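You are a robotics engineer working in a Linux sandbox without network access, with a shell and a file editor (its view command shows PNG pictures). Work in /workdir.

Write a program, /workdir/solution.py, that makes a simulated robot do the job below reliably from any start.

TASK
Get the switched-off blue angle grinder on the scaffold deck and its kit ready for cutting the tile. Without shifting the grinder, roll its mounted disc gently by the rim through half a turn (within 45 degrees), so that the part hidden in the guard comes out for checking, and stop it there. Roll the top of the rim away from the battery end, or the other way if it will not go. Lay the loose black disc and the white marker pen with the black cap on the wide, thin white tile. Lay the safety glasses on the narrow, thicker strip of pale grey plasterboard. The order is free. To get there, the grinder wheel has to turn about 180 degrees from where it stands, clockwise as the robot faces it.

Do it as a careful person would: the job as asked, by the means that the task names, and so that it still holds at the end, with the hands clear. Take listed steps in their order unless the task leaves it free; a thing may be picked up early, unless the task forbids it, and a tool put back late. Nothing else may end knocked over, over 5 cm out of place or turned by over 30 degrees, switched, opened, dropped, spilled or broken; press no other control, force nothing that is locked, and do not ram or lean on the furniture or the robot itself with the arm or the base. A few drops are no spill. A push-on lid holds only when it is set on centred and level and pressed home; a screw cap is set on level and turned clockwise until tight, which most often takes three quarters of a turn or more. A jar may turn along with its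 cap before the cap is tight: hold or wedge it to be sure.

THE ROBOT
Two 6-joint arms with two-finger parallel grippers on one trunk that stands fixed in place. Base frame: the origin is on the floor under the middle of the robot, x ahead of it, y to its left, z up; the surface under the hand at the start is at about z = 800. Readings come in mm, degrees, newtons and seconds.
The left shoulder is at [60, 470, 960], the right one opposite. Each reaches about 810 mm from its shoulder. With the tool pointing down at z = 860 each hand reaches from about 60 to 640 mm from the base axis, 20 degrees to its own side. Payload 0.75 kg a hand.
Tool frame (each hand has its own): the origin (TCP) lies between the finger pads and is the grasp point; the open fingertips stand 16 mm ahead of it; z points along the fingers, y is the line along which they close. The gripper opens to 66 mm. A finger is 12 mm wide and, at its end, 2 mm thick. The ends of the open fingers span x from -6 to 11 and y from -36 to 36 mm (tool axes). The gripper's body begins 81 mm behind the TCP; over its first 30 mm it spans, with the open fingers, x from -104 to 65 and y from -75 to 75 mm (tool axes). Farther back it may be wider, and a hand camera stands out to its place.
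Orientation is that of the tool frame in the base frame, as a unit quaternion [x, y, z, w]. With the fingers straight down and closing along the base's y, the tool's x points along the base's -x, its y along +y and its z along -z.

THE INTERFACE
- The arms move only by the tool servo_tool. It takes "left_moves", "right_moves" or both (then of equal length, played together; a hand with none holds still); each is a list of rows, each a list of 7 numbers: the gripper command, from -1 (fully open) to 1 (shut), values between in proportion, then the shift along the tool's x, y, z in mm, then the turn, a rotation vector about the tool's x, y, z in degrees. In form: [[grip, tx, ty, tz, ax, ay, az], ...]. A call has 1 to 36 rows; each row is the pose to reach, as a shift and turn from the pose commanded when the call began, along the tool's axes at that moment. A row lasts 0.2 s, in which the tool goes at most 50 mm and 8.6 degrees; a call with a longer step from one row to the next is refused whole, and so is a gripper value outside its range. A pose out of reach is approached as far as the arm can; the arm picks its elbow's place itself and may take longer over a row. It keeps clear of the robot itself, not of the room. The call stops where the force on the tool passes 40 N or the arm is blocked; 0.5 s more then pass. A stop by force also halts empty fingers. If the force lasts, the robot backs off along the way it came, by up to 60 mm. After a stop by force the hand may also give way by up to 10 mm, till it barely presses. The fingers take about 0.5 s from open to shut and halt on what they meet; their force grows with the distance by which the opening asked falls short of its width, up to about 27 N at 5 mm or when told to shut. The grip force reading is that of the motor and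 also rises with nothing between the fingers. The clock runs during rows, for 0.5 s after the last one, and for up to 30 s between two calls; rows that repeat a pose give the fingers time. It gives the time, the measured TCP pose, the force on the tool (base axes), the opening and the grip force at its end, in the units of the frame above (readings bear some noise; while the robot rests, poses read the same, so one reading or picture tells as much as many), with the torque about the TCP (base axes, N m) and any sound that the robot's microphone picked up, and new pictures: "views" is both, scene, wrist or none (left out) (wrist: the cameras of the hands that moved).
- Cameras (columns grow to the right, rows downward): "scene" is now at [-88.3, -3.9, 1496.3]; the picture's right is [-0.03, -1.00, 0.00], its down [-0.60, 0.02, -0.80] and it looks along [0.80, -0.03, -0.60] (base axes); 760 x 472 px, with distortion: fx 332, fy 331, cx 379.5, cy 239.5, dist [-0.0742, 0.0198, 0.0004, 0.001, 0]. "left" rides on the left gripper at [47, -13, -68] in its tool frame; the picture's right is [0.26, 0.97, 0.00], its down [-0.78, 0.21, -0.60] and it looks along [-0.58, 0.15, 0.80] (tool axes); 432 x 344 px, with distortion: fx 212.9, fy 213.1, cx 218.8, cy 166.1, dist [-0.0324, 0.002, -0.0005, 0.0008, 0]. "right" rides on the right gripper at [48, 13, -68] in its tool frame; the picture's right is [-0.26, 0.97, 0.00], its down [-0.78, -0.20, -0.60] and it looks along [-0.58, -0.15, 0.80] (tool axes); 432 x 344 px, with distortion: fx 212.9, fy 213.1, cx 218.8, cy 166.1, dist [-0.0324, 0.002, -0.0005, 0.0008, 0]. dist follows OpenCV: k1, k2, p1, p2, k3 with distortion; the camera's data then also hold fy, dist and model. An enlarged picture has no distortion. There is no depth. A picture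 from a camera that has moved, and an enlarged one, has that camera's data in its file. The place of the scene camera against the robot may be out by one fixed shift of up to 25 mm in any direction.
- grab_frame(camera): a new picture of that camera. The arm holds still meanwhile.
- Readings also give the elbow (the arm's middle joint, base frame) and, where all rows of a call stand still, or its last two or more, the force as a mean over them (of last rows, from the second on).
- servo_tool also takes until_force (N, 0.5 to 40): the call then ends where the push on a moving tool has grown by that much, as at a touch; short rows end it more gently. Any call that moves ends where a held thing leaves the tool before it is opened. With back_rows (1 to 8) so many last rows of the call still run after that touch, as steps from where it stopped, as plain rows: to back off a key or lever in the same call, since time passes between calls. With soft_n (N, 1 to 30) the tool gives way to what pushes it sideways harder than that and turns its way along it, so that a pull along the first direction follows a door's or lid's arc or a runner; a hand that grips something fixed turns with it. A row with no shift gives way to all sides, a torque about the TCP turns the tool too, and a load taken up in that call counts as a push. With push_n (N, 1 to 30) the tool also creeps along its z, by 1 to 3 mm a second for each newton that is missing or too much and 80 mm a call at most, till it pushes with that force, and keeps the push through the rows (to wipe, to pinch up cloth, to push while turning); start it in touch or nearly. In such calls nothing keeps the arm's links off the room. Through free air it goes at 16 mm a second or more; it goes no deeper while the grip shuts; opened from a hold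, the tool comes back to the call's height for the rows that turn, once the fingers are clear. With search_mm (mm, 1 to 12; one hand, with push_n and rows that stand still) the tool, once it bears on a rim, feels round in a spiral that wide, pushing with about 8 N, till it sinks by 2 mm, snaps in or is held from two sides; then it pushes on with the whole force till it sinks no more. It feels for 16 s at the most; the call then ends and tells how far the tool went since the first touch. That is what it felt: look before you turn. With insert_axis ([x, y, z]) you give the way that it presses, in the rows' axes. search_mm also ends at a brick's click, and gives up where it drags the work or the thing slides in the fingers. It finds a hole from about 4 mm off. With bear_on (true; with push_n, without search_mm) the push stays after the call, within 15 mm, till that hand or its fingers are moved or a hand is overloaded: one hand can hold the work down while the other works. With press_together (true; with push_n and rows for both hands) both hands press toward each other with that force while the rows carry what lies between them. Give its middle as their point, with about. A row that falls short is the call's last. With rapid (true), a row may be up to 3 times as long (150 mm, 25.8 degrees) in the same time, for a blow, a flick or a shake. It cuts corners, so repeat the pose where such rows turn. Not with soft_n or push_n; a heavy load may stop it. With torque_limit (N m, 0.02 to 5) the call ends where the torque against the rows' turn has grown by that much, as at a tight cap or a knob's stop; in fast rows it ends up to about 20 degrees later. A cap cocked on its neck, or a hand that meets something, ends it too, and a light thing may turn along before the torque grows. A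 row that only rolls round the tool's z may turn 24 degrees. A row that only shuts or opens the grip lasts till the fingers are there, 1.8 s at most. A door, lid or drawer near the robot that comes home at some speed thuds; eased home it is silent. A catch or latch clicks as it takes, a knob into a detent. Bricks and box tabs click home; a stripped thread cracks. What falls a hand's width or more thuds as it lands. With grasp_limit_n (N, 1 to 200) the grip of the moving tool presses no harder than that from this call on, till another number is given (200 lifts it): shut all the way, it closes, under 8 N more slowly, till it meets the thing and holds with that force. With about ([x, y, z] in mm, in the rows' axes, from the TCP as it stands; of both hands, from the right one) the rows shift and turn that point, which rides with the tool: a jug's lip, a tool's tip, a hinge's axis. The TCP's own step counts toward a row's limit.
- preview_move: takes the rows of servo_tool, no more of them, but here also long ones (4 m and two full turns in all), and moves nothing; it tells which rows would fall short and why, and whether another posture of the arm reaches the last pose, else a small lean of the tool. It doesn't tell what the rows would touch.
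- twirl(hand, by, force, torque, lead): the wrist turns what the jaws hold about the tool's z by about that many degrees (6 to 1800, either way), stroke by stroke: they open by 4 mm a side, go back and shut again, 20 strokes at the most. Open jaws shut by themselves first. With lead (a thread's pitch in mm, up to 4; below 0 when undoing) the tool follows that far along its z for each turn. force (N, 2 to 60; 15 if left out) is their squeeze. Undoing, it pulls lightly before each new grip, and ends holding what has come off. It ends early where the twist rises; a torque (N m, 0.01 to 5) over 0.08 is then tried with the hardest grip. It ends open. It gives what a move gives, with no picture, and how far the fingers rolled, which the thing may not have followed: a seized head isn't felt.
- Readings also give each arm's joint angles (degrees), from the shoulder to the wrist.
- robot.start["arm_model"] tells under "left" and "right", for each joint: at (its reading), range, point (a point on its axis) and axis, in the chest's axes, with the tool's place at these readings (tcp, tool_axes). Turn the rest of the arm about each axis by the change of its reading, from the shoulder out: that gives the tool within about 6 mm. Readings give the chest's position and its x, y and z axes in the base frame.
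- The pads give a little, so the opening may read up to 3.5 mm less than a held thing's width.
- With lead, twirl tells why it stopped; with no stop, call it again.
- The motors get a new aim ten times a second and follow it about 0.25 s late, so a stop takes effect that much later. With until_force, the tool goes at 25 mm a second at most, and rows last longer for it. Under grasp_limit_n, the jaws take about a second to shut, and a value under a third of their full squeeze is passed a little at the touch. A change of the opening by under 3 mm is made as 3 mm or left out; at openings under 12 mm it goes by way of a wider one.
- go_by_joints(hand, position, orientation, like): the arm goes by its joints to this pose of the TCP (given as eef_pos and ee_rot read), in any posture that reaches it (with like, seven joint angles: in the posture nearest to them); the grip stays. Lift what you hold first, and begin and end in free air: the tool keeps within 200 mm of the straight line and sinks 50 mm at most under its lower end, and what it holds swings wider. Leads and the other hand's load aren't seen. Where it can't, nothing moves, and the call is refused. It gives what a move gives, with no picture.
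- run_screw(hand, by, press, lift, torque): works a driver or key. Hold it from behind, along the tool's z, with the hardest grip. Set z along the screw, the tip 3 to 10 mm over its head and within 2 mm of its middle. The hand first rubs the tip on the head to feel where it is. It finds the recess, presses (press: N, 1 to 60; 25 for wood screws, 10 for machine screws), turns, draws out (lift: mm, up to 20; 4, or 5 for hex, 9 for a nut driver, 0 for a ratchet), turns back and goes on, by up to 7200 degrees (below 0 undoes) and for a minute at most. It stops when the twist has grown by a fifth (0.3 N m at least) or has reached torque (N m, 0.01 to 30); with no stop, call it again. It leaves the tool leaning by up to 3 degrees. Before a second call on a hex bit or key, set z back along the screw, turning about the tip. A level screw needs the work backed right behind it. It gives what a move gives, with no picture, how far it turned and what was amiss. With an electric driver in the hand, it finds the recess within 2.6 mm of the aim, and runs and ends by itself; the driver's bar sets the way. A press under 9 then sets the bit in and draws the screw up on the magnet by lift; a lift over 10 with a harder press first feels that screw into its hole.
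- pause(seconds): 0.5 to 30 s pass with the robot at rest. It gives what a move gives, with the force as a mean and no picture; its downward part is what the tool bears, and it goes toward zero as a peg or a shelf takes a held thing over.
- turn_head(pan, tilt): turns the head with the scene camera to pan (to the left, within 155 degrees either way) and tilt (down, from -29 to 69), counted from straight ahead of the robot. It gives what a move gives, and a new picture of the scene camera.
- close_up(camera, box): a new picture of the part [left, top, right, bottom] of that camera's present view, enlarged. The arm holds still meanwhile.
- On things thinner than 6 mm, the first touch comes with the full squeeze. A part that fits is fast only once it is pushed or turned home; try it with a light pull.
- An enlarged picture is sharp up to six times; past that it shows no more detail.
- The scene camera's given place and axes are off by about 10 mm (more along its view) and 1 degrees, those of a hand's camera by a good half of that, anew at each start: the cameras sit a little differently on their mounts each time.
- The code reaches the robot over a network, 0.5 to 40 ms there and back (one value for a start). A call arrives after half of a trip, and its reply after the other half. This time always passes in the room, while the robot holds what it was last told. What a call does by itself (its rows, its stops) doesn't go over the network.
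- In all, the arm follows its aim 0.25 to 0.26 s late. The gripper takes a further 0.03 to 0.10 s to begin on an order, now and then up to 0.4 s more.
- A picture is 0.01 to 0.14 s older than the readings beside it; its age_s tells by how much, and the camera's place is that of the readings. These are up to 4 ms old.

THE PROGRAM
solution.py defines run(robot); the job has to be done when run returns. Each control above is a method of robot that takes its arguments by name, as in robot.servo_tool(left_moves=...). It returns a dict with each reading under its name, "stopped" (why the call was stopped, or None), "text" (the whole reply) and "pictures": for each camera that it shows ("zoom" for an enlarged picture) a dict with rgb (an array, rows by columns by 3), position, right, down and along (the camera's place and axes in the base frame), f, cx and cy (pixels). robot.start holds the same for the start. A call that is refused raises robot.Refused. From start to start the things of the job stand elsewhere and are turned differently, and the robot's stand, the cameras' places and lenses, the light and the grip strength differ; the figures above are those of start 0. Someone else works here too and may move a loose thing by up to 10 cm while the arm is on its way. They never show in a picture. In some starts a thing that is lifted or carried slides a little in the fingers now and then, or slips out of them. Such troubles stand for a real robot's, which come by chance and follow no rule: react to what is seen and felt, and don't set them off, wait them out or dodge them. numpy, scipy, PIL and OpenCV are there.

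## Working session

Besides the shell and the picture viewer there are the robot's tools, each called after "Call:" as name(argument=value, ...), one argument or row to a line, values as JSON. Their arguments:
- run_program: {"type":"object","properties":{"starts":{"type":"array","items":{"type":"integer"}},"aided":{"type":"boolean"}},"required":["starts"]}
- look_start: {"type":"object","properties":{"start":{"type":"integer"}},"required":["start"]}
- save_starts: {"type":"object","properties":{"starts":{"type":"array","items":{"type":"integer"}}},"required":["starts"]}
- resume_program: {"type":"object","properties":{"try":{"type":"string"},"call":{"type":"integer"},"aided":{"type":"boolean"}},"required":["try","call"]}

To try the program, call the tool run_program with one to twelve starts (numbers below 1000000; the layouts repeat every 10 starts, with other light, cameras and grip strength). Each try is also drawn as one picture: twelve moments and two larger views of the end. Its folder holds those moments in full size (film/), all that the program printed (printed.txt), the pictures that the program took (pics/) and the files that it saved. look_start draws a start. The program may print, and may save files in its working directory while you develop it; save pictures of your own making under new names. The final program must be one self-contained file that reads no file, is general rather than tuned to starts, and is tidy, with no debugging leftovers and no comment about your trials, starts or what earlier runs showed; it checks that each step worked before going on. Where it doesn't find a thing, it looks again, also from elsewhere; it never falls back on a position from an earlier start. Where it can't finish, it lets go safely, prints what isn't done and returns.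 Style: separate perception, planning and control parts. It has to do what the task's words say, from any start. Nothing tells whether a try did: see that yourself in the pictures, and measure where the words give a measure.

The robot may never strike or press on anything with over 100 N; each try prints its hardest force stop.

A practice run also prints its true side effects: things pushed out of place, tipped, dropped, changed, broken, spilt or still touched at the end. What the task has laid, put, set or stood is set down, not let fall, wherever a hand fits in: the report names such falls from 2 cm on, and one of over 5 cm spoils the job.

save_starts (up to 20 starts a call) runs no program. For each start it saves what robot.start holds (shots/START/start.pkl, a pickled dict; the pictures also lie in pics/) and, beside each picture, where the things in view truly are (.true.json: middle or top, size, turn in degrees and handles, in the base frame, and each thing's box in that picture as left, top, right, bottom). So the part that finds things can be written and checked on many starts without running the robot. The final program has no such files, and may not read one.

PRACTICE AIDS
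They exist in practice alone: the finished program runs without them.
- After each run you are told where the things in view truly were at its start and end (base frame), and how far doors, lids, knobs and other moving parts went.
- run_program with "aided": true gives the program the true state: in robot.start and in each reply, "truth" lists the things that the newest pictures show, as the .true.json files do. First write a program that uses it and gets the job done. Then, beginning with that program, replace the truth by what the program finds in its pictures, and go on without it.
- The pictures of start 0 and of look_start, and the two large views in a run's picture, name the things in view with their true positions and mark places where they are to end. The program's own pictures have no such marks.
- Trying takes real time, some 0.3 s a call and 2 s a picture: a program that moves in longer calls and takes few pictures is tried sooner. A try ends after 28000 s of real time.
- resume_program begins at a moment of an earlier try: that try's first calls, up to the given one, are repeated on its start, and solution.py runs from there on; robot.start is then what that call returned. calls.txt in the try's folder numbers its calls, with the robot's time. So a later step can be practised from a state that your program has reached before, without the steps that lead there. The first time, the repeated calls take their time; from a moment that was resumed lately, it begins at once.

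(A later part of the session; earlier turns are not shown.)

View /workdir/runs/002_start1/pics/000_scene.png

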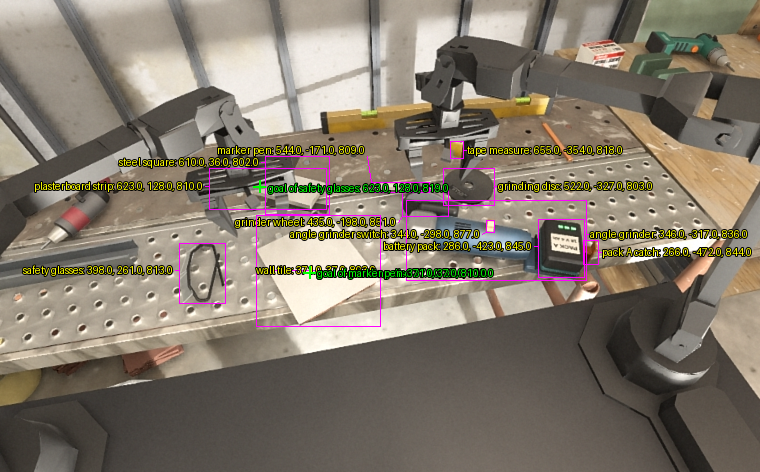

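```bash
cd /workdir; cat > tab.py <<'E'
import json,glob,pickle
names={}
for s in range(20):
    th={}
    for c in ['scene','left','right']:
        for t in json.load(open(f'shots/{s}/pics/000_{c}.true.json'))['things']:
            th[t['name']]=t
    for n,t in th.items(): names.setdefault(n,{})[s]=t
for n,d in names.items():
    print(n)
    for s,t in d.items():
        print('  ',s,t['centre'],t.get('size'),t.get('yaw'),t.get('tilt'),t.get('foot_top_z'),t.get('axis',''),t.get('now',''))
for s in range(20):
    d=pickle.load(open(f'shots/{s}/start.pkl','rb'))
    p=d['pictures']
    print(s,d['left_eef_pos'],d['right_eef_pos'],d['head pan, tilt'],p['scene']['position'],p['scene']['f'],p['left']['f'],p['right']['f'],p['scene']['rgb'].shape,p['left']['rgb'].shape,d['chest position'])
E
python3 tab.py
```

```text
grinder wheel
   0 [485.0, -198.0, 851.0] None None None None [0.92, -0.4, 0.0] -0.0
   1 [435.0, -198.0, 851.0] None None None None [0.92, -0.4, 0.0] -0.0
   2 [435.0, -148.0, 851.0] None None None None [0.92, -0.4, 0.0] -0.0
   3 [485.0, -198.0, 851.0] None None None None [0.92, -0.4, 0.0] -0.0
   4 [435.0, -248.0, 851.0] None None None None [0.92, -0.4, 0.0] -0.0
   5 [485.0, -148.0, 851.0] None None None None [0.92, -0.4, 0.0] -0.0
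   6 [435.0, -98.0, 851.0] None None None None [0.92, -0.4, 0.0] -0.0
   7 [435.0, -198.0, 851.0] None None None None [0.92, -0.4, 0.0] -0.0
   8 [485.0, -148.0, 851.0] None None None None [0.92, -0.4, 0.0] -0.0
   9 [435.0, -148.0, 851.0] None None None None [0.92, -0.4, 0.0] -0.0
   10 [485.0, -198.0, 851.0] None None None None [0.92, -0.4, 0.0] -0.0
   11 [435.0, -198.0, 851.0] None None None None [0.92, -0.4, 0.0] -0.0
   12 [435.0, -148.0, 851.0] None None None None [0.92, -0.4, 0.0] -0.0
   13 [485.0, -198.0, 851.0] None None None None [0.92, -0.4, 0.0] -0.0
   14 [435.0, -248.0, 851.0] None None None None [0.92, -0.4, 0.0] -0.0
   15 [485.0, -148.0, 851.0] None None None None [0.92, -0.4, 0.0] -0.0
   16 [435.0, -98.0, 851.0] None None None None [0.92, -0.4, 0.0] -0.0
   17 [435.0, -198.0, 851.0] None None None None [0.92, -0.4, 0.0] -0.0
   18 [485.0, -148.0, 851.0] None None None None [0.92, -0.4, 0.0] -0.0
   19 [435.0, -148.0, 851.0] None None None None [0.92, -0.4, 0.0] -0.0
grinding disc
   0 [572.0, -327.0, 803.0] [115.0, 112.0, 6.0] 30.0 0 [800.0, 806.0]  
   1 [522.0, -327.0, 803.0] [115.0, 112.0, 6.0] 30.0 0 [800.0, 806.0]  
   2 [522.0, -277.0, 803.0] [115.0, 112.0, 6.0] 30.0 0 [800.0, 806.0]  
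   3 [572.0, -327.0, 803.0] [115.0, 112.0, 6.0] 30.0 0 [800.0, 806.0]  
   4 [522.0, -377.0, 803.0] [115.0, 112.0, 6.0] 30.0 0 [800.0, 806.0]  
   5 [572.0, -277.0, 803.0] [115.0, 112.0, 6.0] 30.0 0 [800.0, 806.0]  
   6 [522.0, -227.0, 803.0] [115.0, 112.0, 6.0] 30.0 0 [800.0, 806.0]  
   7 [522.0, -327.0, 803.0] [115.0, 112.0, 6.0] 30.0 0 [800.0, 806.0]  
   8 [572.0, -277.0, 803.0] [115.0, 112.0, 6.0] 30.0 0 [800.0, 806.0]  
   9 [522.0, -277.0, 803.0] [115.0, 112.0, 6.0] 30.0 0 [800.0, 806.0]  
   10 [572.0, -327.0, 803.0] [115.0, 112.0, 6.0] 30.0 0 [800.0, 806.0]  
   11 [522.0, -327.0, 803.0] [115.0, 112.0, 6.0] 30.0 0 [800.0, 806.0]  
   12 [522.0, -277.0, 803.0] [115.0, 112.0, 6.0] 30.0 0 [800.0, 806.0]  
   13 [572.0, -327.0, 803.0] [115.0, 112.0, 6.0] 30.0 0 [800.0, 806.0]  
   14 [522.0, -377.0, 803.0] [115.0, 112.0, 6.0] 30.0 0 [800.0, 806.0]  
   15 [572.0, -277.0, 803.0] [115.0, 112.0, 6.0] 30.0 0 [800.0, 806.0]  
   16 [522.0, -227.0, 803.0] [115.0, 112.0, 6.0] 30.0 0 [800.0, 806.0]  
   17 [522.0, -327.0, 803.0] [115.0, 112.0, 6.0] 30.0 0 [800.0, 806.0]  
   18 [572.0, -277.0, 803.0] [115.0, 112.0, 6.0] 30.0 0 [800.0, 806.0]  
   19 [522.0, -277.0, 803.0] [115.0, 112.0, 6.0] 30.0 0 [800.0, 806.0]  
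wall tile
   0 [426.0, -17.0, 803.0] [170.0, 200.0, 7.0] 87.0 0 [800.0, 807.0]  
   1 [371.0, 37.0, 803.0] [170.0, 200.0, 7.0] 112.0 0 [800.0, 807.0]  
   2 [362.0, 92.0, 803.0] [170.0, 200.0, 7.0] 106.0 0 [800.0, 807.0]  
   3 [407.0, -32.0, 803.0] [170.0, 200.0, 7.0] 95.0 0 [800.0, 807.0]  
   4 [384.0, 0.0, 803.0] [170.0, 200.0, 7.0] -2.0 0 [800.0, 807.0]  
   5 [412.0, 116.0, 803.0] [170.0, 200.0, 7.0] -85.0 0 [800.0, 807.0]  
   6 [354.0, 133.0, 803.0] [170.0, 200.0, 7.0] -95.0 0 [800.0, 807.0]  
   7 [359.0, 5.0, 803.0] [170.0, 200.0, 7.0] 11.0 0 [800.0, 807.0]  
   8 [413.0, 95.0, 803.0] [170.0, 200.0, 7.0] 6.0 0 [800.0, 807.0]  
   9 [369.0, 81.0, 803.0] [170.0, 200.0, 7.0] -105.0 0 [800.0, 807.0]  
   10 [426.0, -17.0, 803.0] [170.0, 200.0, 7.0] 87.0 0 [800.0, 807.0]  
   11 [371.0, 37.0, 803.0] [170.0, 200.0, 7.0] 112.0 0 [800.0, 807.0]  
   12 [362.0, 92.0, 803.0] [170.0, 200.0, 7.0] 106.0 0 [800.0, 807.0]  
   13 [407.0, -32.0, 803.0] [170.0, 200.0, 7.0] 95.0 0 [800.0, 807.0]  
   14 [384.0, 0.0, 803.0] [170.0, 200.0, 7.0] -2.0 0 [800.0, 807.0]  
   15 [412.0, 116.0, 803.0] [170.0, 200.0, 7.0] -85.0 0 [800.0, 807.0]  
   16 [354.0, 133.0, 803.0] [170.0, 200.0, 7.0] -95.0 0 [800.0, 807.0]  
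   17 [359.0, 5.0, 803.0] [170.0, 200.0, 7.0] 11.0 0 [800.0, 807.0]  
   18 [413.0, 95.0, 803.0] [170.0, 200.0, 7.0] 6.0 0 [800.0, 807.0]  
   19 [369.0, 81.0, 803.0] [170.0, 200.0, 7.0] -105.0 0 [800.0, 807.0]  
marker pen
   0 [646.0, -134.0, 809.0] [130.0, 19.0, 19.0] 36.0 0 [799.0, 819.0]  
   1 [544.0, -171.0, 809.0] [130.0, 19.0, 19.0] -101.0 0 [799.0, 819.0]  
   2 [560.0, -66.0, 809.0] [130.0, 19.0, 19.0] -36.0 0 [799.0, 819.0]  
   3 [626.0, -63.0, 809.0] [130.0, 19.0, 19.0] -155.0 0 [799.0, 819.0]  
   4 [636.0, -109.0, 809.0] [130.0, 19.0, 19.0] -162.0 0 [799.0, 819.0]  
   5 [647.0, -111.0, 809.0] [130.0, 19.0, 19.0] 37.0 0 [799.0, 819.0]  
   6 [574.0, 23.0, 809.0] [130.0, 19.0, 19.0] 43.0 0 [799.0, 819.0]  
   7 [595.0, -166.0, 809.0] [130.0, 19.0, 19.0] 14.0 0 [799.0, 819.0]  
   8 [593.0, -16.0, 809.0] [130.0, 19.0, 19.0] 21.0 0 [799.0, 819.0]  
   9 [619.0, -55.0, 809.0] [130.0, 19.0, 19.0] 152.0 0 [799.0, 819.0]  
   10 [646.0, -134.0, 809.0] [130.0, 19.0, 19.0] 36.0 0 [799.0, 819.0]  
   11 [544.0, -171.0, 809.0] [130.0, 19.0, 19.0] -101.0 0 [799.0, 819.0]  
   12 [560.0, -66.0, 809.0] [130.0, 19.0, 19.0] -36.0 0 [799.0, 819.0]  
   13 [626.0, -63.0, 809.0] [130.0, 19.0, 19.0] -155.0 0 [799.0, 819.0]  
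   14 [636.0, -109.0, 809.0] [130.0, 19.0, 19.0] -162.0 0 [799.0, 819.0]  
   15 [647.0, -111.0, 809.0] [130.0, 19.0, 19.0] 37.0 0 [799.0, 819.0]  
   16 [574.0, 23.0, 809.0] [130.0, 19.0, 19.0] 43.0 0 [799.0, 819.0]  
   17 [595.0, -166.0, 809.0] [130.0, 19.0, 19.0] 14.0 0 [799.0, 819.0]  
   18 [593.0, -16.0, 809.0] [130.0, 19.0, 19.0] 21.0 0 [799.0, 819.0]  
   19 [619.0, -55.0, 809.0] [130.0, 19.0, 19.0] 152.0 0 [799.0, 819.0]  
safety glasses
   0 [366.0, 325.0, 813.0] [143.0, 91.0, 29.0] 83.0 0 [798.0, 828.0]  
   1 [398.0, 261.0, 813.0] [143.0, 91.0, 29.0] -178.0 0 [798.0, 828.0]  
   2 [373.0, 349.0, 813.0] [143.0, 91.0, 29.0] 118.0 0 [798.0, 828.0]  
   3 [464.0, 259.0, 813.0] [143.0, 91.0, 29.0] -45.0 0 [798.0, 828.0]  
   4 [371.0, 262.0, 813.0] [143.0, 91.0, 29.0] 99.0 0 [798.0, 828.0]  
   5 [417.0, 320.0, 813.0] [143.0, 91.0, 29.0] 124.0 0 [798.0, 828.0]  
   6 [362.0, 343.0, 813.0] [143.0, 91.0, 29.0] -54.0 0 [798.0, 828.0]  
   7 [333.0, 276.0, 813.0] [143.0, 91.0, 29.0] 122.0 0 [798.0, 828.0]  
   8 [386.0, 303.0, 813.0] [143.0, 91.0, 29.0] 107.0 0 [798.0, 828.0]  
   9 [373.0, 295.0, 813.0] [143.0, 91.0, 29.0] 137.0 0 [798.0, 828.0]  
   10 [366.0, 325.0, 813.0] [143.0, 91.0, 29.0] 83.0 0 [798.0, 828.0]  
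   11 [398.0, 261.0, 813.0] [143.0, 91.0, 29.0] -178.0 0 [798.0, 828.0]  
   12 [373.0, 349.0, 813.0] [143.0, 91.0, 29.0] 118.0 0 [798.0, 828.0]  
   13 [464.0, 259.0, 813.0] [143.0, 91.0, 29.0] -45.0 0 [798.0, 828.0]  
   14 [371.0, 262.0, 813.0] [143.0, 91.0, 29.0] 99.0 0 [798.0, 828.0]  
   15 [417.0, 320.0, 813.0] [143.0, 91.0, 29.0] 124.0 0 [798.0, 828.0]  
   16 [362.0, 343.0, 813.0] [143.0, 91.0, 29.0] -54.0 0 [798.0, 828.0]  
   17 [333.0, 276.0, 813.0] [143.0, 91.0, 29.0] 122.0 0 [798.0, 828.0]  
   18 [386.0, 303.0, 813.0] [143.0, 91.0, 29.0] 107.0 0 [798.0, 828.0]  
   19 [373.0, 295.0, 813.0] [143.0, 91.0, 29.0] 137.0 0 [798.0, 828.0]  
plasterboard strip
   0 [673.0, 128.0, 810.0] [270.0, 75.0, 12.0] -122.0 1 [800.0, 820.0]  
   1 [623.0, 128.0, 810.0] [270.0, 75.0, 12.0] -122.0 1 [800.0, 820.0]  
   2 [623.0, 178.0, 810.0] [270.0, 75.0, 12.0] -122.0 1 [800.0, 820.0]  
   3 [673.0, 128.0, 810.0] [270.0, 75.0, 12.0] -122.0 1 [800.0, 820.0]  
   4 [623.0, 78.0, 810.0] [270.0, 75.0, 12.0] -122.0 1 [800.0, 820.0]  
   5 [673.0, 178.0, 810.0] [270.0, 75.0, 12.0] -122.0 1 [800.0, 820.0]  
   6 [623.0, 228.0, 810.0] [270.0, 75.0, 12.0] -122.0 1 [800.0, 820.0]  
   7 [623.0, 128.0, 810.0] [270.0, 75.0, 12.0] -122.0 1 [800.0, 820.0]  
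   8 [673.0, 178.0, 810.0] [270.0, 75.0, 12.0] -122.0 1 [800.0, 820.0]  
   9 [623.0, 178.0, 810.0] [270.0, 75.0, 12.0] -122.0 1 [800.0, 820.0]  
   10 [673.0, 128.0, 810.0] [270.0, 75.0, 12.0] -122.0 1 [800.0, 820.0]  
   11 [623.0, 128.0, 810.0] [270.0, 75.0, 12.0] -122.0 1 [800.0, 820.0]  
   12 [623.0, 178.0, 810.0] [270.0, 75.0, 12.0] -122.0 1 [800.0, 820.0]  
   13 [673.0, 128.0, 810.0] [270.0, 75.0, 12.0] -122.0 1 [800.0, 820.0]  
   14 [623.0, 78.0, 810.0] [270.0, 75.0, 12.0] -122.0 1 [800.0, 820.0]  
   15 [673.0, 178.0, 810.0] [270.0, 75.0, 12.0] -122.0 1 [800.0, 820.0]  
   16 [623.0, 228.0, 810.0] [270.0, 75.0, 12.0] -122.0 1 [800.0, 820.0]  
   17 [623.0, 128.0, 810.0] [270.0, 75.0, 12.0] -122.0 1 [800.0, 820.0]  
   18 [673.0, 178.0, 810.0] [270.0, 75.0, 12.0] -122.0 1 [800.0, 820.0]  
   19 [623.0, 178.0, 810.0] [270.0, 75.0, 12.0] -122.0 1 [800.0, 820.0]  
angle grinder switch
   0 [394.0, -298.0, 877.0] None None None None [-0.4, -0.92, 0.0] -0.0
   1 [344.0, -298.0, 877.0] None None None None [-0.4, -0.92, 0.0] -0.0
   2 [344.0, -248.0, 877.0] None None None None [-0.4, -0.92, 0.0] -0.0
   3 [394.0, -298.0, 877.0] None None None None [-0.4, -0.92, 0.0] -0.0
   4 [344.0, -348.0, 877.0] None None None None [-0.4, -0.92, 0.0] -0.0
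   5 [394.0, -248.0, 877.0] None None None None [-0.4, -0.92, 0.0] -0.0
   6 [344.0, -198.0, 877.0] None None None None [-0.4, -0.92, 0.0] -0.0
   7 [344.0, -298.0, 877.0] None None None None [-0.4, -0.92, 0.0] -0.0
   8 [394.0, -248.0, 877.0] None None None None [-0.4, -0.92, 0.0] -0.0
   9 [344.0, -248.0, 877.0] None None None None [-0.4, -0.92, 0.0] -0.0
   10 [394.0, -298.0, 877.0] None None None None [-0.4, -0.92, 0.0] -0.0
   11 [344.0, -298.0, 877.0] None None None None [-0.4, -0.92, 0.0] -0.0
   12 [344.0, -248.0, 877.0] None None None None [-0.4, -0.92, 0.0] -0.0
   13 [394.0, -298.0, 877.0] None None None None [-0.4, -0.92, 0.0] -0.0
   14 [344.0, -348.0, 877.0] None None None None [-0.4, -0.92, 0.0] -0.0
   15 [394.0, -248.0, 877.0] None None None None [-0.4, -0.92, 0.0] -0.0
   16 [344.0, -198.0, 877.0] None None None None [-0.4, -0.92, 0.0] -0.0
   17 [344.0, -298.0, 877.0] None None None None [-0.4, -0.92, 0.0] -0.0
   18 [394.0, -248.0, 877.0] None None None None [-0.4, -0.92, 0.0] -0.0
   19 [344.0, -248.0, 877.0] None None None None [-0.4, -0.92, 0.0] -0.0
angle grinder
   0 [396.0, -317.0, 836.0] [344.0, 106.0, 72.0] 67.0 0 [799.0, 872.0]  
   1 [346.0, -317.0, 836.0] [344.0, 106.0, 72.0] 67.0 0 [799.0, 872.0]  
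   2 [346.0, -267.0, 836.0] [344.0, 106.0, 72.0] 67.0 0 [799.0, 872.0]  
   3 [396.0, -317.0, 836.0] [344.0, 106.0, 72.0] 67.0 0 [799.0, 872.0]  
   4 [346.0, -367.0, 836.0] [344.0, 106.0, 72.0] 67.0 0 [799.0, 872.0]  
   5 [396.0, -267.0, 836.0] [344.0, 106.0, 72.0] 67.0 0 [799.0, 872.0]  
   6 [346.0, -217.0, 836.0] [344.0, 106.0, 72.0] 67.0 0 [799.0, 872.0]  
   7 [346.0, -317.0, 836.0] [344.0, 106.0, 72.0] 67.0 0 [799.0, 872.0]  
   8 [396.0, -267.0, 836.0] [344.0, 106.0, 72.0] 67.0 0 [799.0, 872.0]  
   9 [346.0, -267.0, 836.0] [344.0, 106.0, 72.0] 67.0 0 [799.0, 872.0]  
   10 [396.0, -317.0, 836.0] [344.0, 106.0, 72.0] 67.0 0 [799.0, 872.0]  
   11 [346.0, -317.0, 836.0] [344.0, 106.0, 72.0] 67.0 0 [799.0, 872.0]  
   12 [346.0, -267.0, 836.0] [344.0, 106.0, 72.0] 67.0 0 [799.0, 872.0]  
   13 [396.0, -317.0, 836.0] [344.0, 106.0, 72.0] 67.0 0 [799.0, 872.0]  
   14 [346.0, -367.0, 836.0] [344.0, 106.0, 72.0] 67.0 0 [799.0, 872.0]  
   15 [396.0, -267.0, 836.0] [344.0, 106.0, 72.0] 67.0 0 [799.0, 872.0]  
   16 [346.0, -217.0, 836.0] [344.0, 106.0, 72.0] 67.0 0 [799.0, 872.0]  
   17 [346.0, -317.0, 836.0] [344.0, 106.0, 72.0] 67.0 0 [799.0, 872.0]  
   18 [396.0, -267.0, 836.0] [344.0, 106.0, 72.0] 67.0 0 [799.0, 872.0]  
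   19 [346.0, -267.0, 836.0] [344.0, 106.0, 72.0] 67.0 0 [799.0, 872.0]  
battery pack
   0 [336.0, -423.0, 845.0] [70.0, 100.0, 50.0] 67.0 0 [820.0, 870.0]  
   1 [286.0, -423.0, 845.0] [70.0, 100.0, 50.0] 67.0 0 [820.0, 870.0]  
   2 [286.0, -373.0, 845.0] [70.0, 100.0, 50.0] 67.0 0 [820.0, 870.0]  
   3 [336.0, -423.0, 845.0] [70.0, 100.0, 50.0] 67.0 0 [820.0, 870.0]  
   4 [286.0, -473.0, 845.0] [70.0, 100.0, 50.0] 67.0 0 [820.0, 870.0]  
   5 [336.0, -373.0, 845.0] [70.0, 100.0, 50.0] 67.0 0 [820.0, 870.0]  
   6 [286.0, -323.0, 845.0] [70.0, 100.0, 50.0] 67.0 0 [820.0, 870.0]  
   7 [286.0, -423.0, 845.0] [70.0, 100.0, 50.0] 67.0 0 [820.0, 870.0]  
   8 [336.0, -373.0, 845.0] [70.0, 100.0, 50.0] 67.0 0 [820.0, 870.0]  
   9 [286.0, -373.0, 845.0] [70.0, 100.0, 50.0] 67.0 0 [820.0, 870.0]  
   10 [336.0, -423.0, 845.0] [70.0, 100.0, 50.0] 67.0 0 [820.0, 870.0]  
   11 [286.0, -423.0, 845.0] [70.0, 100.0, 50.0] 67.0 0 [820.0, 870.0]  
   12 [286.0, -373.0, 845.0] [70.0, 100.0, 50.0] 67.0 0 [820.0, 870.0]  
   13 [336.0, -423.0, 845.0] [70.0, 100.0, 50.0] 67.0 0 [820.0, 870.0]  
   14 [286.0, -473.0, 845.0] [70.0, 100.0, 50.0] 67.0 0 [820.0, 870.0]  
   15 [336.0, -373.0, 845.0] [70.0, 100.0, 50.0] 67.0 0 [820.0, 870.0]  
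   16 [286.0, -323.0, 845.0] [70.0, 100.0, 50.0] 67.0 0 [820.0, 870.0]  
   17 [286.0, -423.0, 845.0] [70.0, 100.0, 50.0] 67.0 0 [820.0, 870.0]  
   18 [336.0, -373.0, 845.0] [70.0, 100.0, 50.0] 67.0 0 [820.0, 870.0]  
   19 [286.0, -373.0, 845.0] [70.0, 100.0, 50.0] 67.0 0 [820.0, 870.0]  
steel square
   0 [660.0, 36.0, 802.0] [170.0, 144.0, 4.0] -22.0 0 [800.0, 804.0]  
   1 [610.0, 36.0, 802.0] [170.0, 144.0, 4.0] -22.0 0 [800.0, 804.0]  
   2 [610.0, 86.0, 802.0] [170.0, 144.0, 4.0] -22.0 0 [800.0, 804.0]  
   3 [660.0, 36.0, 802.0] [170.0, 144.0, 4.0] -22.0 0 [800.0, 804.0]  
   4 [610.0, -14.0, 802.0] [170.0, 144.0, 4.0] -22.0 0 [800.0, 804.0]  
   5 [660.0, 86.0, 802.0] [170.0, 144.0, 4.0] -22.0 0 [800.0, 804.0]  
   6 [610.0, 136.0, 802.0] [170.0, 144.0, 4.0] -22.0 0 [800.0, 804.0]  
   7 [610.0, 36.0, 802.0] [170.0, 144.0, 4.0] -22.0 0 [800.0, 804.0]  
   8 [660.0, 86.0, 802.0] [170.0, 144.0, 4.0] -22.0 0 [800.0, 804.0]  
   9 [610.0, 86.0, 802.0] [170.0, 144.0, 4.0] -22.0 0 [800.0, 804.0]  
   10 [660.0, 36.0, 802.0] [170.0, 144.0, 4.0] -22.0 0 [800.0, 804.0]  
   11 [610.0, 36.0, 802.0] [170.0, 144.0, 4.0] -22.0 0 [800.0, 804.0]  
   12 [610.0, 86.0, 802.0] [170.0, 144.0, 4.0] -22.0 0 [800.0, 804.0]  
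   13 [660.0, 36.0, 802.0] [170.0, 144.0, 4.0] -22.0 0 [800.0, 804.0]  
   14 [610.0, -14.0, 802.0] [170.0, 144.0, 4.0] -22.0 0 [800.0, 804.0]  
   15 [660.0, 86.0, 802.0] [170.0, 144.0, 4.0] -22.0 0 [800.0, 804.0]  
   16 [610.0, 136.0, 802.0] [170.0, 144.0, 4.0] -22.0 0 [800.0, 804.0]  
   17 [610.0, 36.0, 802.0] [170.0, 144.0, 4.0] -22.0 0 [800.0, 804.0]  
   18 [660.0, 86.0, 802.0] [170.0, 144.0, 4.0] -22.0 0 [800.0, 804.0]  
   19 [610.0, 86.0, 802.0] [170.0, 144.0, 4.0] -22.0 0 [800.0, 804.0]  
pack A catch
   0 [316.0, -472.0, 844.0] None None None None [-0.92, 0.4, 0.0] -0.0
   1 [266.0, -472.0, 844.0] None None None None [-0.92, 0.4, 0.0] -0.0
   2 [266.0, -422.0, 844.0] None None None None [-0.92, 0.4, 0.0] -0.0
   3 [316.0, -472.0, 844.0] None None None None [-0.92, 0.4, 0.0] -0.0
   4 [266.0, -522.0, 844.0] None None None None [-0.92, 0.4, 0.0] -0.0
   5 [316.0, -422.0, 844.0] None None None None [-0.92, 0.4, 0.0] -0.0
   6 [266.0, -372.0, 844.0] None None None None [-0.92, 0.4, 0.0] -0.0
   7 [266.0, -472.0, 844.0] None None None None [-0.92, 0.4, 0.0] -0.0
   8 [316.0, -422.0, 844.0] None None None None [-0.92, 0.4, 0.0] -0.0
   9 [266.0, -422.0, 844.0] None None None None [-0.92, 0.4, 0.0] -0.0
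   10 [316.0, -472.0, 844.0] None None None None [-0.92, 0.4, 0.0] -0.0
   11 [266.0, -472.0, 844.0] None None None None [-0.92, 0.4, 0.0] -0.0
   12 [266.0, -422.0, 844.0] None None None None [-0.92, 0.4, 0.0] -0.0
   13 [316.0, -472.0, 844.0] None None None None [-0.92, 0.4, 0.0] -0.0
   14 [266.0, -522.0, 844.0] None None None None [-0.92, 0.4, 0.0] -0.0
   15 [316.0, -422.0, 844.0] None None None None [-0.92, 0.4, 0.0] -0.0
   16 [266.0, -372.0, 844.0] None None None None [-0.92, 0.4, 0.0] -0.0
   17 [266.0, -472.0, 844.0] None None None None [-0.92, 0.4, 0.0] -0.0
   18 [316.0, -422.0, 844.0] None None None None [-0.92, 0.4, 0.0] -0.0
   19 [266.0, -422.0, 844.0] None None None None [-0.92, 0.4, 0.0] -0.0
tape measure
   1 [655.0, -354.0, 818.0] [79.0, 80.0, 37.0] -40.0 0 [800.0, 837.0]  
   2 [655.0, -304.0, 818.0] [79.0, 80.0, 37.0] -40.0 0 [800.0, 837.0]  
   4 [655.0, -404.0, 818.0] [79.0, 80.0, 37.0] -40.0 0 [800.0, 837.0]  
   7 [655.0, -354.0, 818.0] [79.0, 80.0, 37.0] -40.0 0 [800.0, 837.0]  
   9 [655.0, -304.0, 818.0] [79.0, 80.0, 37.0] -40.0 0 [800.0, 837.0]  
   10 [705.0, -354.0, 818.0] [79.0, 80.0, 37.0] -40.0 0 [800.0, 837.0]  
   11 [655.0, -354.0, 818.0] [79.0, 80.0, 37.0] -40.0 0 [800.0, 837.0]  
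   12 [655.0, -304.0, 818.0] [79.0, 80.0, 37.0] -40.0 0 [800.0, 837.0]  
   13 [705.0, -354.0, 818.0] [79.0, 80.0, 37.0] -40.0 0 [800.0, 837.0]  
   14 [655.0, -404.0, 818.0] [79.0, 80.0, 37.0] -40.0 0 [800.0, 837.0]  
   16 [655.0, -254.0, 818.0] [79.0, 80.0, 37.0] -40.0 0 [800.0, 837.0]  
   19 [655.0, -304.0, 818.0] [79.0, 80.0, 37.0] -40.0 0 [800.0, 837.0]  
spirit level
   12 [780.0, -281.0, 826.0] [620.0, 24.0, 52.0] 86.0 0 [800.0, 852.0]  
0 [389.3, 152.9, 979.4] [357.8, -216.8, 1071.4] [-1.9, 37.2] [ -88.3   -3.9 1496.3] 332.0 212.9 212.9 (472, 760, 3) (344, 432, 3) [-0.1, -0.0, 960.0]
1 [340.1, 99.7, 978.7] [368.1, -198.2, 1004.1] [-10.9, 50.6] [-107.   -19.2 1470.2] 412.4 212.9 212.9 (472, 760, 3) (344, 432, 3) [0.1, 0.1, 960.0]
2 [313.8, 165.4, 1107.1] [339.1, -100.3, 1007.1] [-6.2, 44.8] [ -97.7  -11.8 1481.2] 380.3 212.9 212.9 (472, 760, 3) (344, 432, 3) [0.0, -0.0, 960.0]
3 [339.9, 99.2, 980.2] [317.7, -156.8, 1033.3] [-0.1, 51.3] [-1.0620e+02 -1.0000e-01  1.4691e+03] 398.0 212.9 212.9 (472, 760, 3) (344, 432, 3) [-0.2, -0.1, 960.0]
4 [334.9, 116.2, 980.1] [352.6, -225.4, 1067.4] [1.4, 49.7] [-103.7    2.6 1472.1] 412.5 212.9 212.9 (472, 760, 3) (344, 432, 3) [-0.2, -0.0, 959.8]
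5 [369.4, 195.8, 1027.8] [338.7, -101.9, 979.9] [-3.1, 53.0] [-108.8   -5.3 1466.2] 412.3 212.9 212.9 (472, 760, 3) (344, 432, 3) [-0.1, -0.0, 960.2]
6 [377.9, 251.5, 1017.5] [285.0, -53.1, 1042.8] [5.2, 49.1] [-103.4    9.5 1473. ] 334.7 212.9 212.9 (472, 760, 3) (344, 432, 3) [0.1, 0.0, 960.1]
7 [336.2, 111.6, 1003.5] [361.0, -209.9, 1013.6] [-15.3, 59.4] [-122.4  -23.1 1455.7] 323.2 212.9 212.9 (472, 760, 3) (344, 432, 3) [0.0, 0.0, 960.1]
8 [328.9, 131.0, 1009.0] [334.5, -116.2, 1009.0] [13.7, 56.4] [-116.8   22.  1460.5] 402.2 212.9 212.9 (472, 760, 3) (344, 432, 3) [0.0, -0.1, 959.9]
9 [311.5, 169.0, 1073.2] [325.1, -140.7, 1057.2] [10.1, 39.9] [ -93.    20.3 1490.7] 308.7 212.9 212.9 (472, 760, 3) (344, 432, 3) [-0.0, 0.0, 960.1]
10 [333.7, 118.2, 980.0] [364.8, -204.6, 1046.0] [-4.9, 50.3] [-105.1   -8.7 1470.8] 343.1 212.9 212.9 (472, 760, 3) (344, 432, 3) [-0.1, -0.1, 959.9]
11 [268.3, 111.2, 1073.1] [322.1, -147.7, 1010.4] [3.8, 44.5] [ -96.9    7.4 1481.7] 318.9 212.9 212.9 (472, 760, 3) (344, 432, 3) [-0.2, 0.0, 959.9]
12 [319.3, 153.8, 1059.3] [390.3, -149.0, 978.7] [7.2, 45.0] [ -98.2   13.7 1480.6] 329.8 212.9 212.9 (472, 760, 3) (344, 432, 3) [0.1, -0.1, 959.9]
13 [385.4, 162.0, 979.7] [355.4, -221.3, 1012.0] [4.5, 52.9] [-108.8    7.9 1466.4] 326.8 212.9 212.9 (472, 760, 3) (344, 432, 3) [0.1, 0.2, 959.9]
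14 [348.5, 64.4, 1015.3] [372.3, -191.0, 1011.1] [-2.1, 42.6] [ -94.4   -4.1 1485.4] 367.5 212.9 212.9 (472, 760, 3) (344, 432, 3) [0.0, 0.2, 960.0]
15 [314.4, 163.3, 1086.4] [335.0, -112.5, 1020.9] [12.5, 46.8] [-102.3   23.3 1477.3] 357.7 212.9 212.9 (472, 760, 3) (344, 432, 3) [0.1, 0.3, 960.0]
16 [298.1, 191.3, 1092.7] [343.0, -84.9, 979.1] [22.6, 51.9] [-114.8   38.4 1468. ] 338.9 212.9 212.9 (472, 760, 3) (344, 432, 3) [0.1, 0.1, 959.9]
17 [343.2, 87.6, 979.4] [318.4, -154.8, 1047.0] [0.4, 59.2] [-1.1890e+02  7.0000e-01  1.4561e+03] 395.6 212.9 212.9 (472, 760, 3) (344, 432, 3) [-0.0, -0.0, 960.1]
18 [315.7, 161.5, 1050.2] [328.0, -133.4, 1054.2] [6.5, 41.7] [ -94.    12.9 1487.1] 372.9 212.9 212.9 (472, 760, 3) (344, 432, 3) [-0.0, -0.2, 960.1]
19 [385.7, 161.5, 979.4] [335.6, -111.5, 1033.8] [1.3, 54.0] [-110.3    2.3 1464.5] 350.4 212.9 212.9 (472, 760, 3) (344, 432, 3) [-0.0, -0.0, 960.0]
```

```bash
cd /workdir; mkdir -p tmp; python3 -c "
import pickle,numpy as np
from PIL import Image
for k in range(2):
    ims=[pickle.load(open(f'shots/{s}/start.pkl','rb'))['pictures']['scene']['rgb'] for s in range(k*6,k*6+6)]
    Image.fromarray(np.vstack([np.hstack(ims[i:i+2]) for i in (0,2,4)])).save(f'tmp/m{k}.png')
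"
```

```text
(no output)
```

View /workdir/tmp/m0.png

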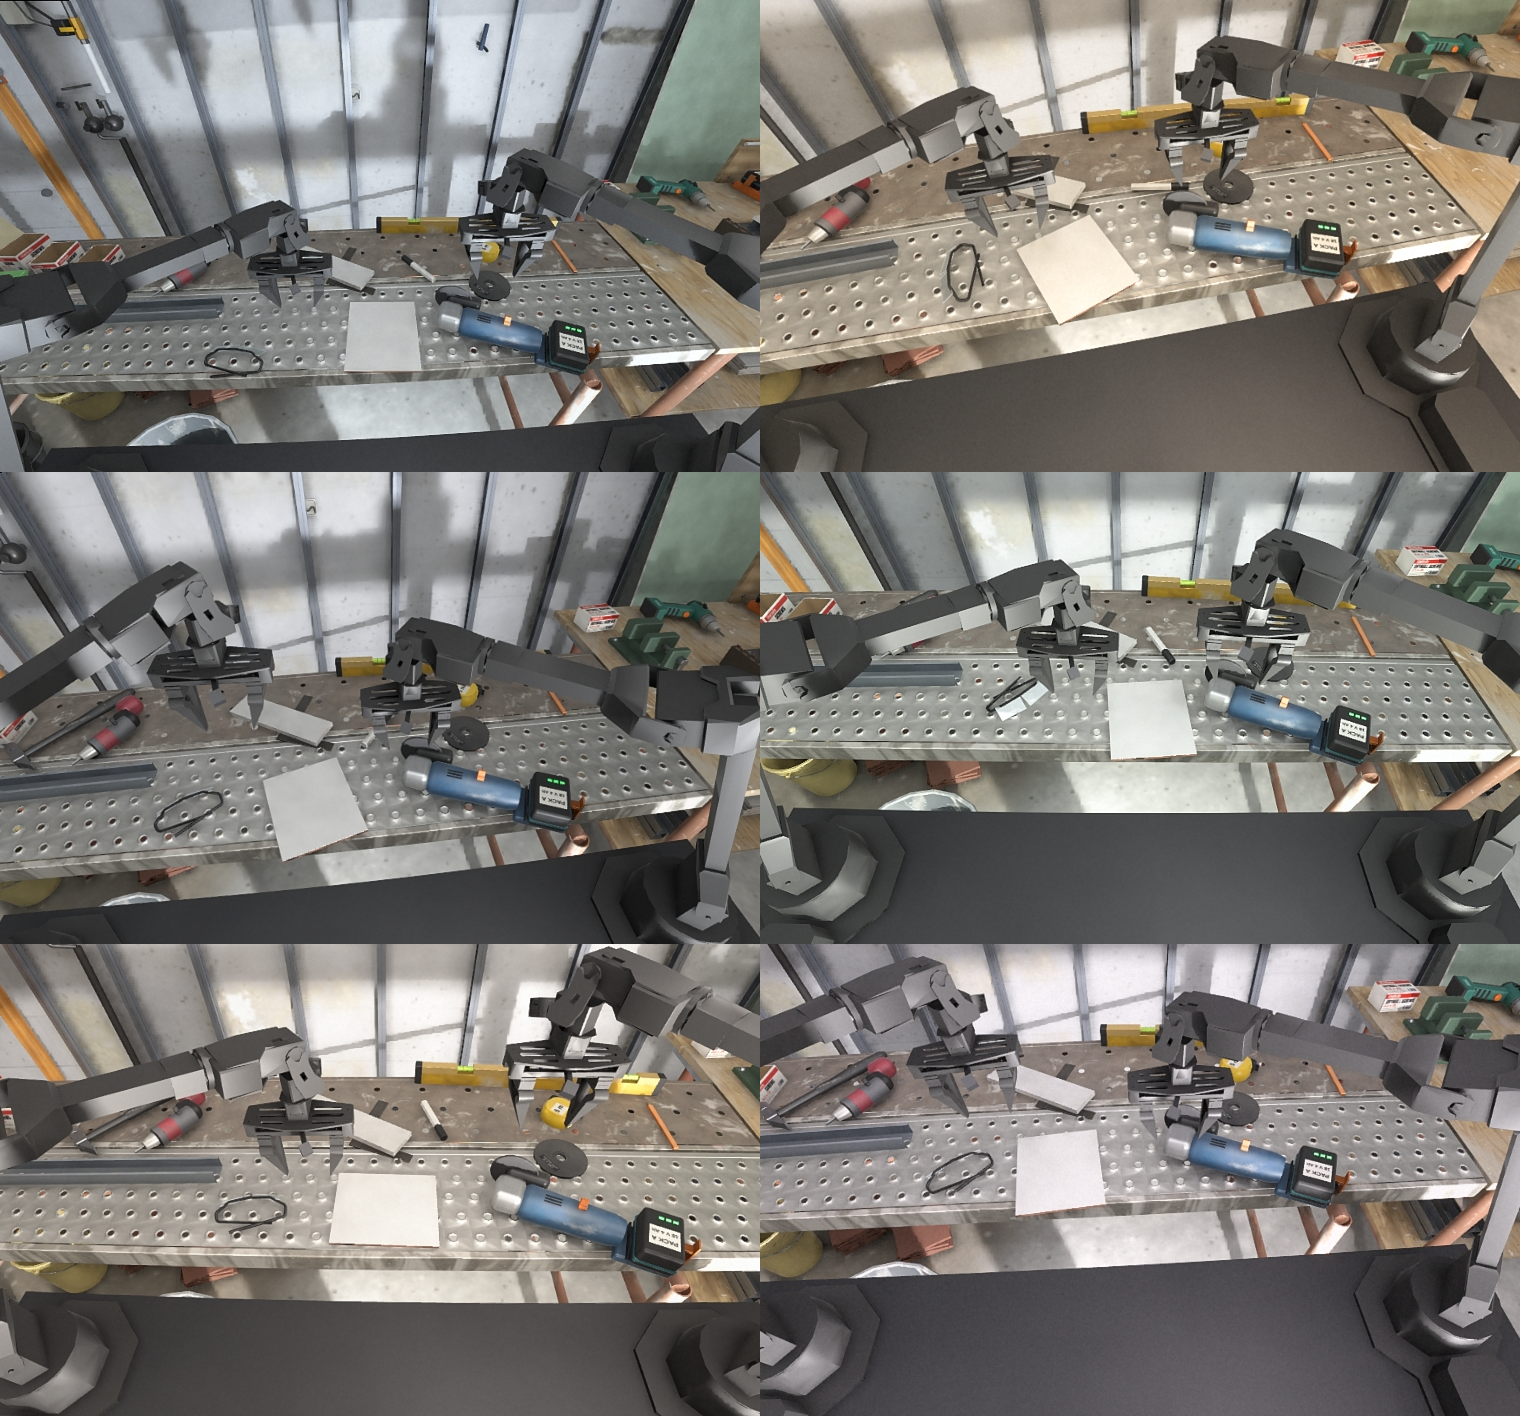

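```bash
cd /workdir; cat > lib0.py <<'E'
import numpy as np, json, pickle, time
from scipy.spatial.transform import Rotation as Rot
DOWN=np.diag([-1.,1.,-1.])
def Rz(a): return Rot.from_euler('z',a,degrees=True).as_matrix()
def Ry(a): return Rot.from_euler('y',a,degrees=True).as_matrix()
def Rx(a): return Rot.from_euler('x',a,degrees=True).as_matrix()
class Bot:
    def __init__(s,robot):
        s.r=robot; s.last=dict(robot.start); s.cmd={}; s.grip={}
        for h in ('left','right'):
            s.cmd[h]=s.pose(h); s.grip[h]=-1 
    def pose(s,h):
        return np.array(s.last[h+'_eef_pos'],float),Rot.from_quat(s.last[h+'_ee_rot']).as_matrix()
    def upd(s,r):
        s.last.update(r); return r
    def go(s,h,p,R,grip=None,step=30,astep=7,hold=1,verbose=True,**kw):
        p=np.array(p,float)
        if grip is not None: s.grip[h]=grip
        p0,R0=s.cmd[h]
        d=R0.T@(p-p0); rv=Rot.from_matrix(R0.T@R).as_rotvec(degrees=True)
        n=int(max(1,np.ceil(np.linalg.norm(d)/step),np.ceil(np.linalg.norm(rv)/astep)))
        rows=[[s.grip[h],*(d*k/n),*(rv*k/n)] for k in list(range(1,n+1))+[n]*hold]
        r=s.upd(s.r.servo_tool(**{h+'_moves':[[float(x) for x in r] for r in rows]},**kw))
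        s.cmd[h]=(p,R)
        pm,Rm=s.pose(h)
        if verbose: print(h,'t',r['t'],'cmd',p.round(1),'err',(pm-p).round(1),'rot',Rot.from_matrix(Rm@R.T).as_rotvec(degrees=True).round(1),'F',r[h+'_wrist_force'],'w',r[h+'_gripper_width'],r['stopped'])
        return r
    def zoom(s,cam,pic,P,half):
        d=np.array(P)-pic['position']; z=d@pic['along']
        x,y=d@pic['right']/z,d@pic['down']/z
        r2=x*x+y*y; k=1+pic['dist'][0]*r2+pic['dist'][1]*r2*r2
        u,v=pic['cx']+pic['f']*x*k,pic['cy']+pic['f']*y*k
        H,W=pic['rgb'].shape[:2]
        box=[int(max(0,u-half)),int(max(0,v-half*H/W)),int(min(W,u+half)),int(min(H,v+half*H/W))]
        return s.r.close_up(camera=cam,box=box)
E
cat lib0.py > solution.py; cat >> solution.py <<'E'
def run(robot):
    b=Bot(robot)
    T={t['name']:t for t in robot.start['truth']}
    print(robot.start['truth'])
    r=b.go('left',[300,520,1080],DOWN); print(r['text']); print(r.keys())
    b.go('right',[300,-560,1080],DOWN)
    r=robot.turn_head(pan=0,tilt=48); print(r['text'])
    pic=r['pictures']['scene']
    for n in ['grinder wheel','grinding disc','marker pen','safety glasses','plasterboard strip','wall tile']:
        r=b.zoom('scene',pic,T[n]['centre'],63)
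    print(r['text'],{k:(v if k!='rgb' else v.shape) for k,v in r['pictures']['zoom'].items()}, r.keys())
    w=np.array(T['grinder wheel']['centre'])
    for yaw,off in [(-23,[-20,0,130]),(67,[0,0,130]),(157,[0,0,130])]:
        b.go('right',w+off,Rz(yaw)@DOWN)
        r=robot.grab_frame(camera='right')
        b.zoom('right',r['pictures']['right'],w,100)
    d=np.array(T['grinding disc']['centre'])
    b.go('right',d+[0,0,180],Rz(67)@DOWN)
    b.go('right',d+[-10,0,100],Rz(67)@DOWN)
    r=robot.grab_frame(camera='right')
    b.zoom('right',r['pictures']['right'],d,100)
    g=np.array(T['safety glasses']['centre'])
    for yaw in (0,-90):
        b.go('left',g+[0,0,80],Rz(yaw)@DOWN)
        r=robot.grab_frame(camera='left')
        b.zoom('left',r['pictures']['left'],g,130)
E
```

```text
(no output)
```

Call:
run_program(
  starts=[4],
  aided=true,
)

```text
start 4: the program ran to its end; ended at 29 s after 28 calls; force stops 0; side effects: none; picture: runs/003_start4/film.png
truly, at the start (base frame, mm): grinder wheel middle [435.0, -248.0, 851.0], turned to -0.0 degrees (shut 0.0, open 360.0); grinding disc middle [522.0, -377.0, 803.0], turned 30.0 degrees; wall tile middle [384.0, 0.0, 803.0], turned -2.0 degrees; marker pen middle [636.0, -109.0, 809.0], turned -162.0 degrees; safety glasses middle [371.0, 262.0, 813.0], turned 99.0 degrees; plasterboard strip middle [623.0, 78.0, 810.0], turned -122.0 degrees; angle grinder switch middle [344.0, -348.0, 877.0], turned to -0.0 degrees (shut 0.0, open 60.0); angle grinder middle [346.0, -367.0, 836.0], turned 67.0 degrees; steel square middle [610.0, -14.0, 802.0], turned -22.0 degrees; battery pack middle [286.0, -473.0, 845.0], turned 67.0 degrees; pack A catch middle [266.0, -522.0, 844.0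], turned to -0.0 degrees (shut 0.0, open 28.0); tape measure middle [655.0, -404.0, 818.0], turned -40.0 degrees
truly, at the end (base frame, mm): grinder wheel middle [435.0, -248.0, 851.0], turned to -0.0 degrees (shut 0.0, open 360.0); grinding disc middle [522.0, -377.0, 803.0], turned 30.0 degrees; wall tile middle [384.0, 0.0, 803.0], turned -2.0 degrees; marker pen middle [636.0, -109.0, 809.0], turned -162.0 degrees; safety glasses middle [371.0, 262.0, 813.0], turned 99.0 degrees; plasterboard strip middle [623.0, 78.0, 810.0], turned -122.0 degrees; angle grinder switch middle [344.0, -348.0, 877.0], turned to -0.0 degrees (shut 0.0, open 60.0); tape measure middle [655.0, -404.0, 818.0], turned -40.0 degrees; angle grinder middle [346.0, -367.0, 836.0], turned 67.0 degrees; battery pack middle [286.0, -473.0, 845.0], turned 67.0 degrees; spirit level middle [780.0, -381.0, 826.0], turned 86.0 degrees; pack A catch middle [266.0, -522.0, 844.0], turned to -0.0 degrees (shut 0.0, open 28.0); carpenter pencil middle [630.0, -650.0, 803.0], turned 0.0 degrees; cordless screwdriver chuck middle [546.0, 528.0, 824.0], turned to -0.0 degrees (shut 0.0, open 360.0); steel square middle [610.0, -14.0, 802.0], turned -22.0 degrees; cordless screwdriver middle [644.0, 493.0, 824.0], turned 144.0 degrees
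truly, parts that move: grinder wheel turns from 0 (shut) to 360 (open) degrees: -0 at the start, -0 to -0 on the way, -0 at the end; angle grinder switch turns from 0 (shut) to 60 (open) degrees: -0 at the start, -0 to -0 on the way, -0 at the end; pack A catch turns from 0 (shut) to 28 (open) degrees: -0 at the start, -0 to -0 on the way, -0 at the end; cordless screwdriver chuck turns from 0 (shut) to 360 (open) degrees: -0 at the start, -0 to -0 on the way, -0 at the end; screwdriver direction switch turns from 0 (shut) to 60 (open) degrees: -0 at the start, -0 to -0 on the way, -0 at the end
1.4, 49.7]
dict_keys(['stopped', 'text', 't', 'left_eef_pos', 'left_ee_rot', 'left_wrist_force', 'left_ft_torque', 'left_gripper_width', 'left_gripper_force', 'left_joint angles', 'left_elbow', 'right_eef_pos', 'right_ee_rot', 'right_wrist_force', 'right_ft_torque', 'right_gripper_width', 'right_gripper_force', 'right_joint angles', 'right_elbow', "left joints allow a turn about the tool's z of", 'chest position', 'chest axes', 'head pan, tilt', 'truth', 'pictures'])
right t 6.7 cmd [ 300. -560. 1080.] err [-1.4  0.2 -5.5] rot [1.1 0.2 0.1] F [-3.7, 3.0, -8.9] w 66.0 None
t: 7.7
left_eef_pos: [298.5, 520.8, 1074.8]
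left_ee_rot: [0.001, 1.0, -0.009, -0.004]
left_wrist_force: [0.3, -0.8, -3.9]
left_ft_torque: [0.13, -0.22, 0.05]
left_gripper_width: 66.0
left_gripper_force: 0.1
left_joint angles: [-12.7, -21.3, 0.0, 108.8, 0.8, 93.3, -12.7]
left_elbow: [8.1, 458.2, 1260.9]
right_eef_pos: [298.7, -559.9, 1074.8]
right_ee_rot: [-0.001, 1.0, 0.01, -0.002]
right_wrist_force: [-3.6, 2.6, -8.4]
right_ft_torque: [-0.28, -0.3, -0.08]
right_gripper_width: 66.0
right_gripper_force: 0.1
right_joint angles: [-21.4, -19.2, 0.0, 107.0, 0.9, 92.8, -21.5]
right_elbow: [19.9, -455.0, 1262.9]
chest position: [-0.2, -0.0, 959.8]
chest axes: [[1.0, 0.0, 0.0], [0.0, 1.0, 0.0], [0.0, 0.0, 1.0]]
head pan, tilt: [0.1, 48.1]
6.01 times; it has an f, cx and cy of its own {'position': array([-1.014e+02,  2.000e-01,  1.475e+03]), 'right': array([ 0.0014, -1.    ,  0.    ]), 'down': array([-0.7438, -0.0011, -0.6683]), 'along': array([ 0.6683,  0.001 , -0.7438]), 'f': 2477.6, 'cx': 383.3, 'cy': -27.2, 'age_s': 0.043, 'rgb': (473, 760, 3)} dict_keys(['stopped', 'text', '6.01 times; it has an f, cx and cy of its own', 'truth', 'pictures'])
right t 11.0 cmd [ 415. -248.  981.] err [-2.5 -1.8  1.2] rot [0.4 0.  0. ] F [-12.7, -8.8, -2.5] w 66.0 None
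right t 14.3 cmd [ 435. -248.  981.] err [-2.  -0.6  1.9] rot [ 0.3 -0.1 -0.1] F [-16.2, -8.6, -5.2] w 66.0 None
right t 17.6 cmd [ 435. -248.  981.] err [-1.5 -0.4  2. ] rot [ 0.4 -0.1 -0.1] F [-6.1, -2.9, 0.1] w 66.0 None
right t 21.0 cmd [ 522. -377.  983.] err [-1.1  2.   1.7] rot [ 0.4 -0.   0.7] F [-20.0, -3.0, -6.8] w 66.0 None
right t 22.3 cmd [ 512. -377.  903.] err [1.9 1.2 6.5] rot [ 0.5 -0.4  0.2] F [4.0, 1.2, 6.1] w 66.0 None
left t 25.3 cmd [371. 262. 893.] err [-2.3  1.6  3.7] rot [-0.5  0.3  0. ] F [-9.3, 7.2, 1.1] w 66.0 None
left t 28.6 cmd [371. 262. 893.] err [-0.4 -0.1  3.5] rot [-0.6 -0.2  0.2] F [-1.3, 0.7, 3.6] w 66.0 None
```

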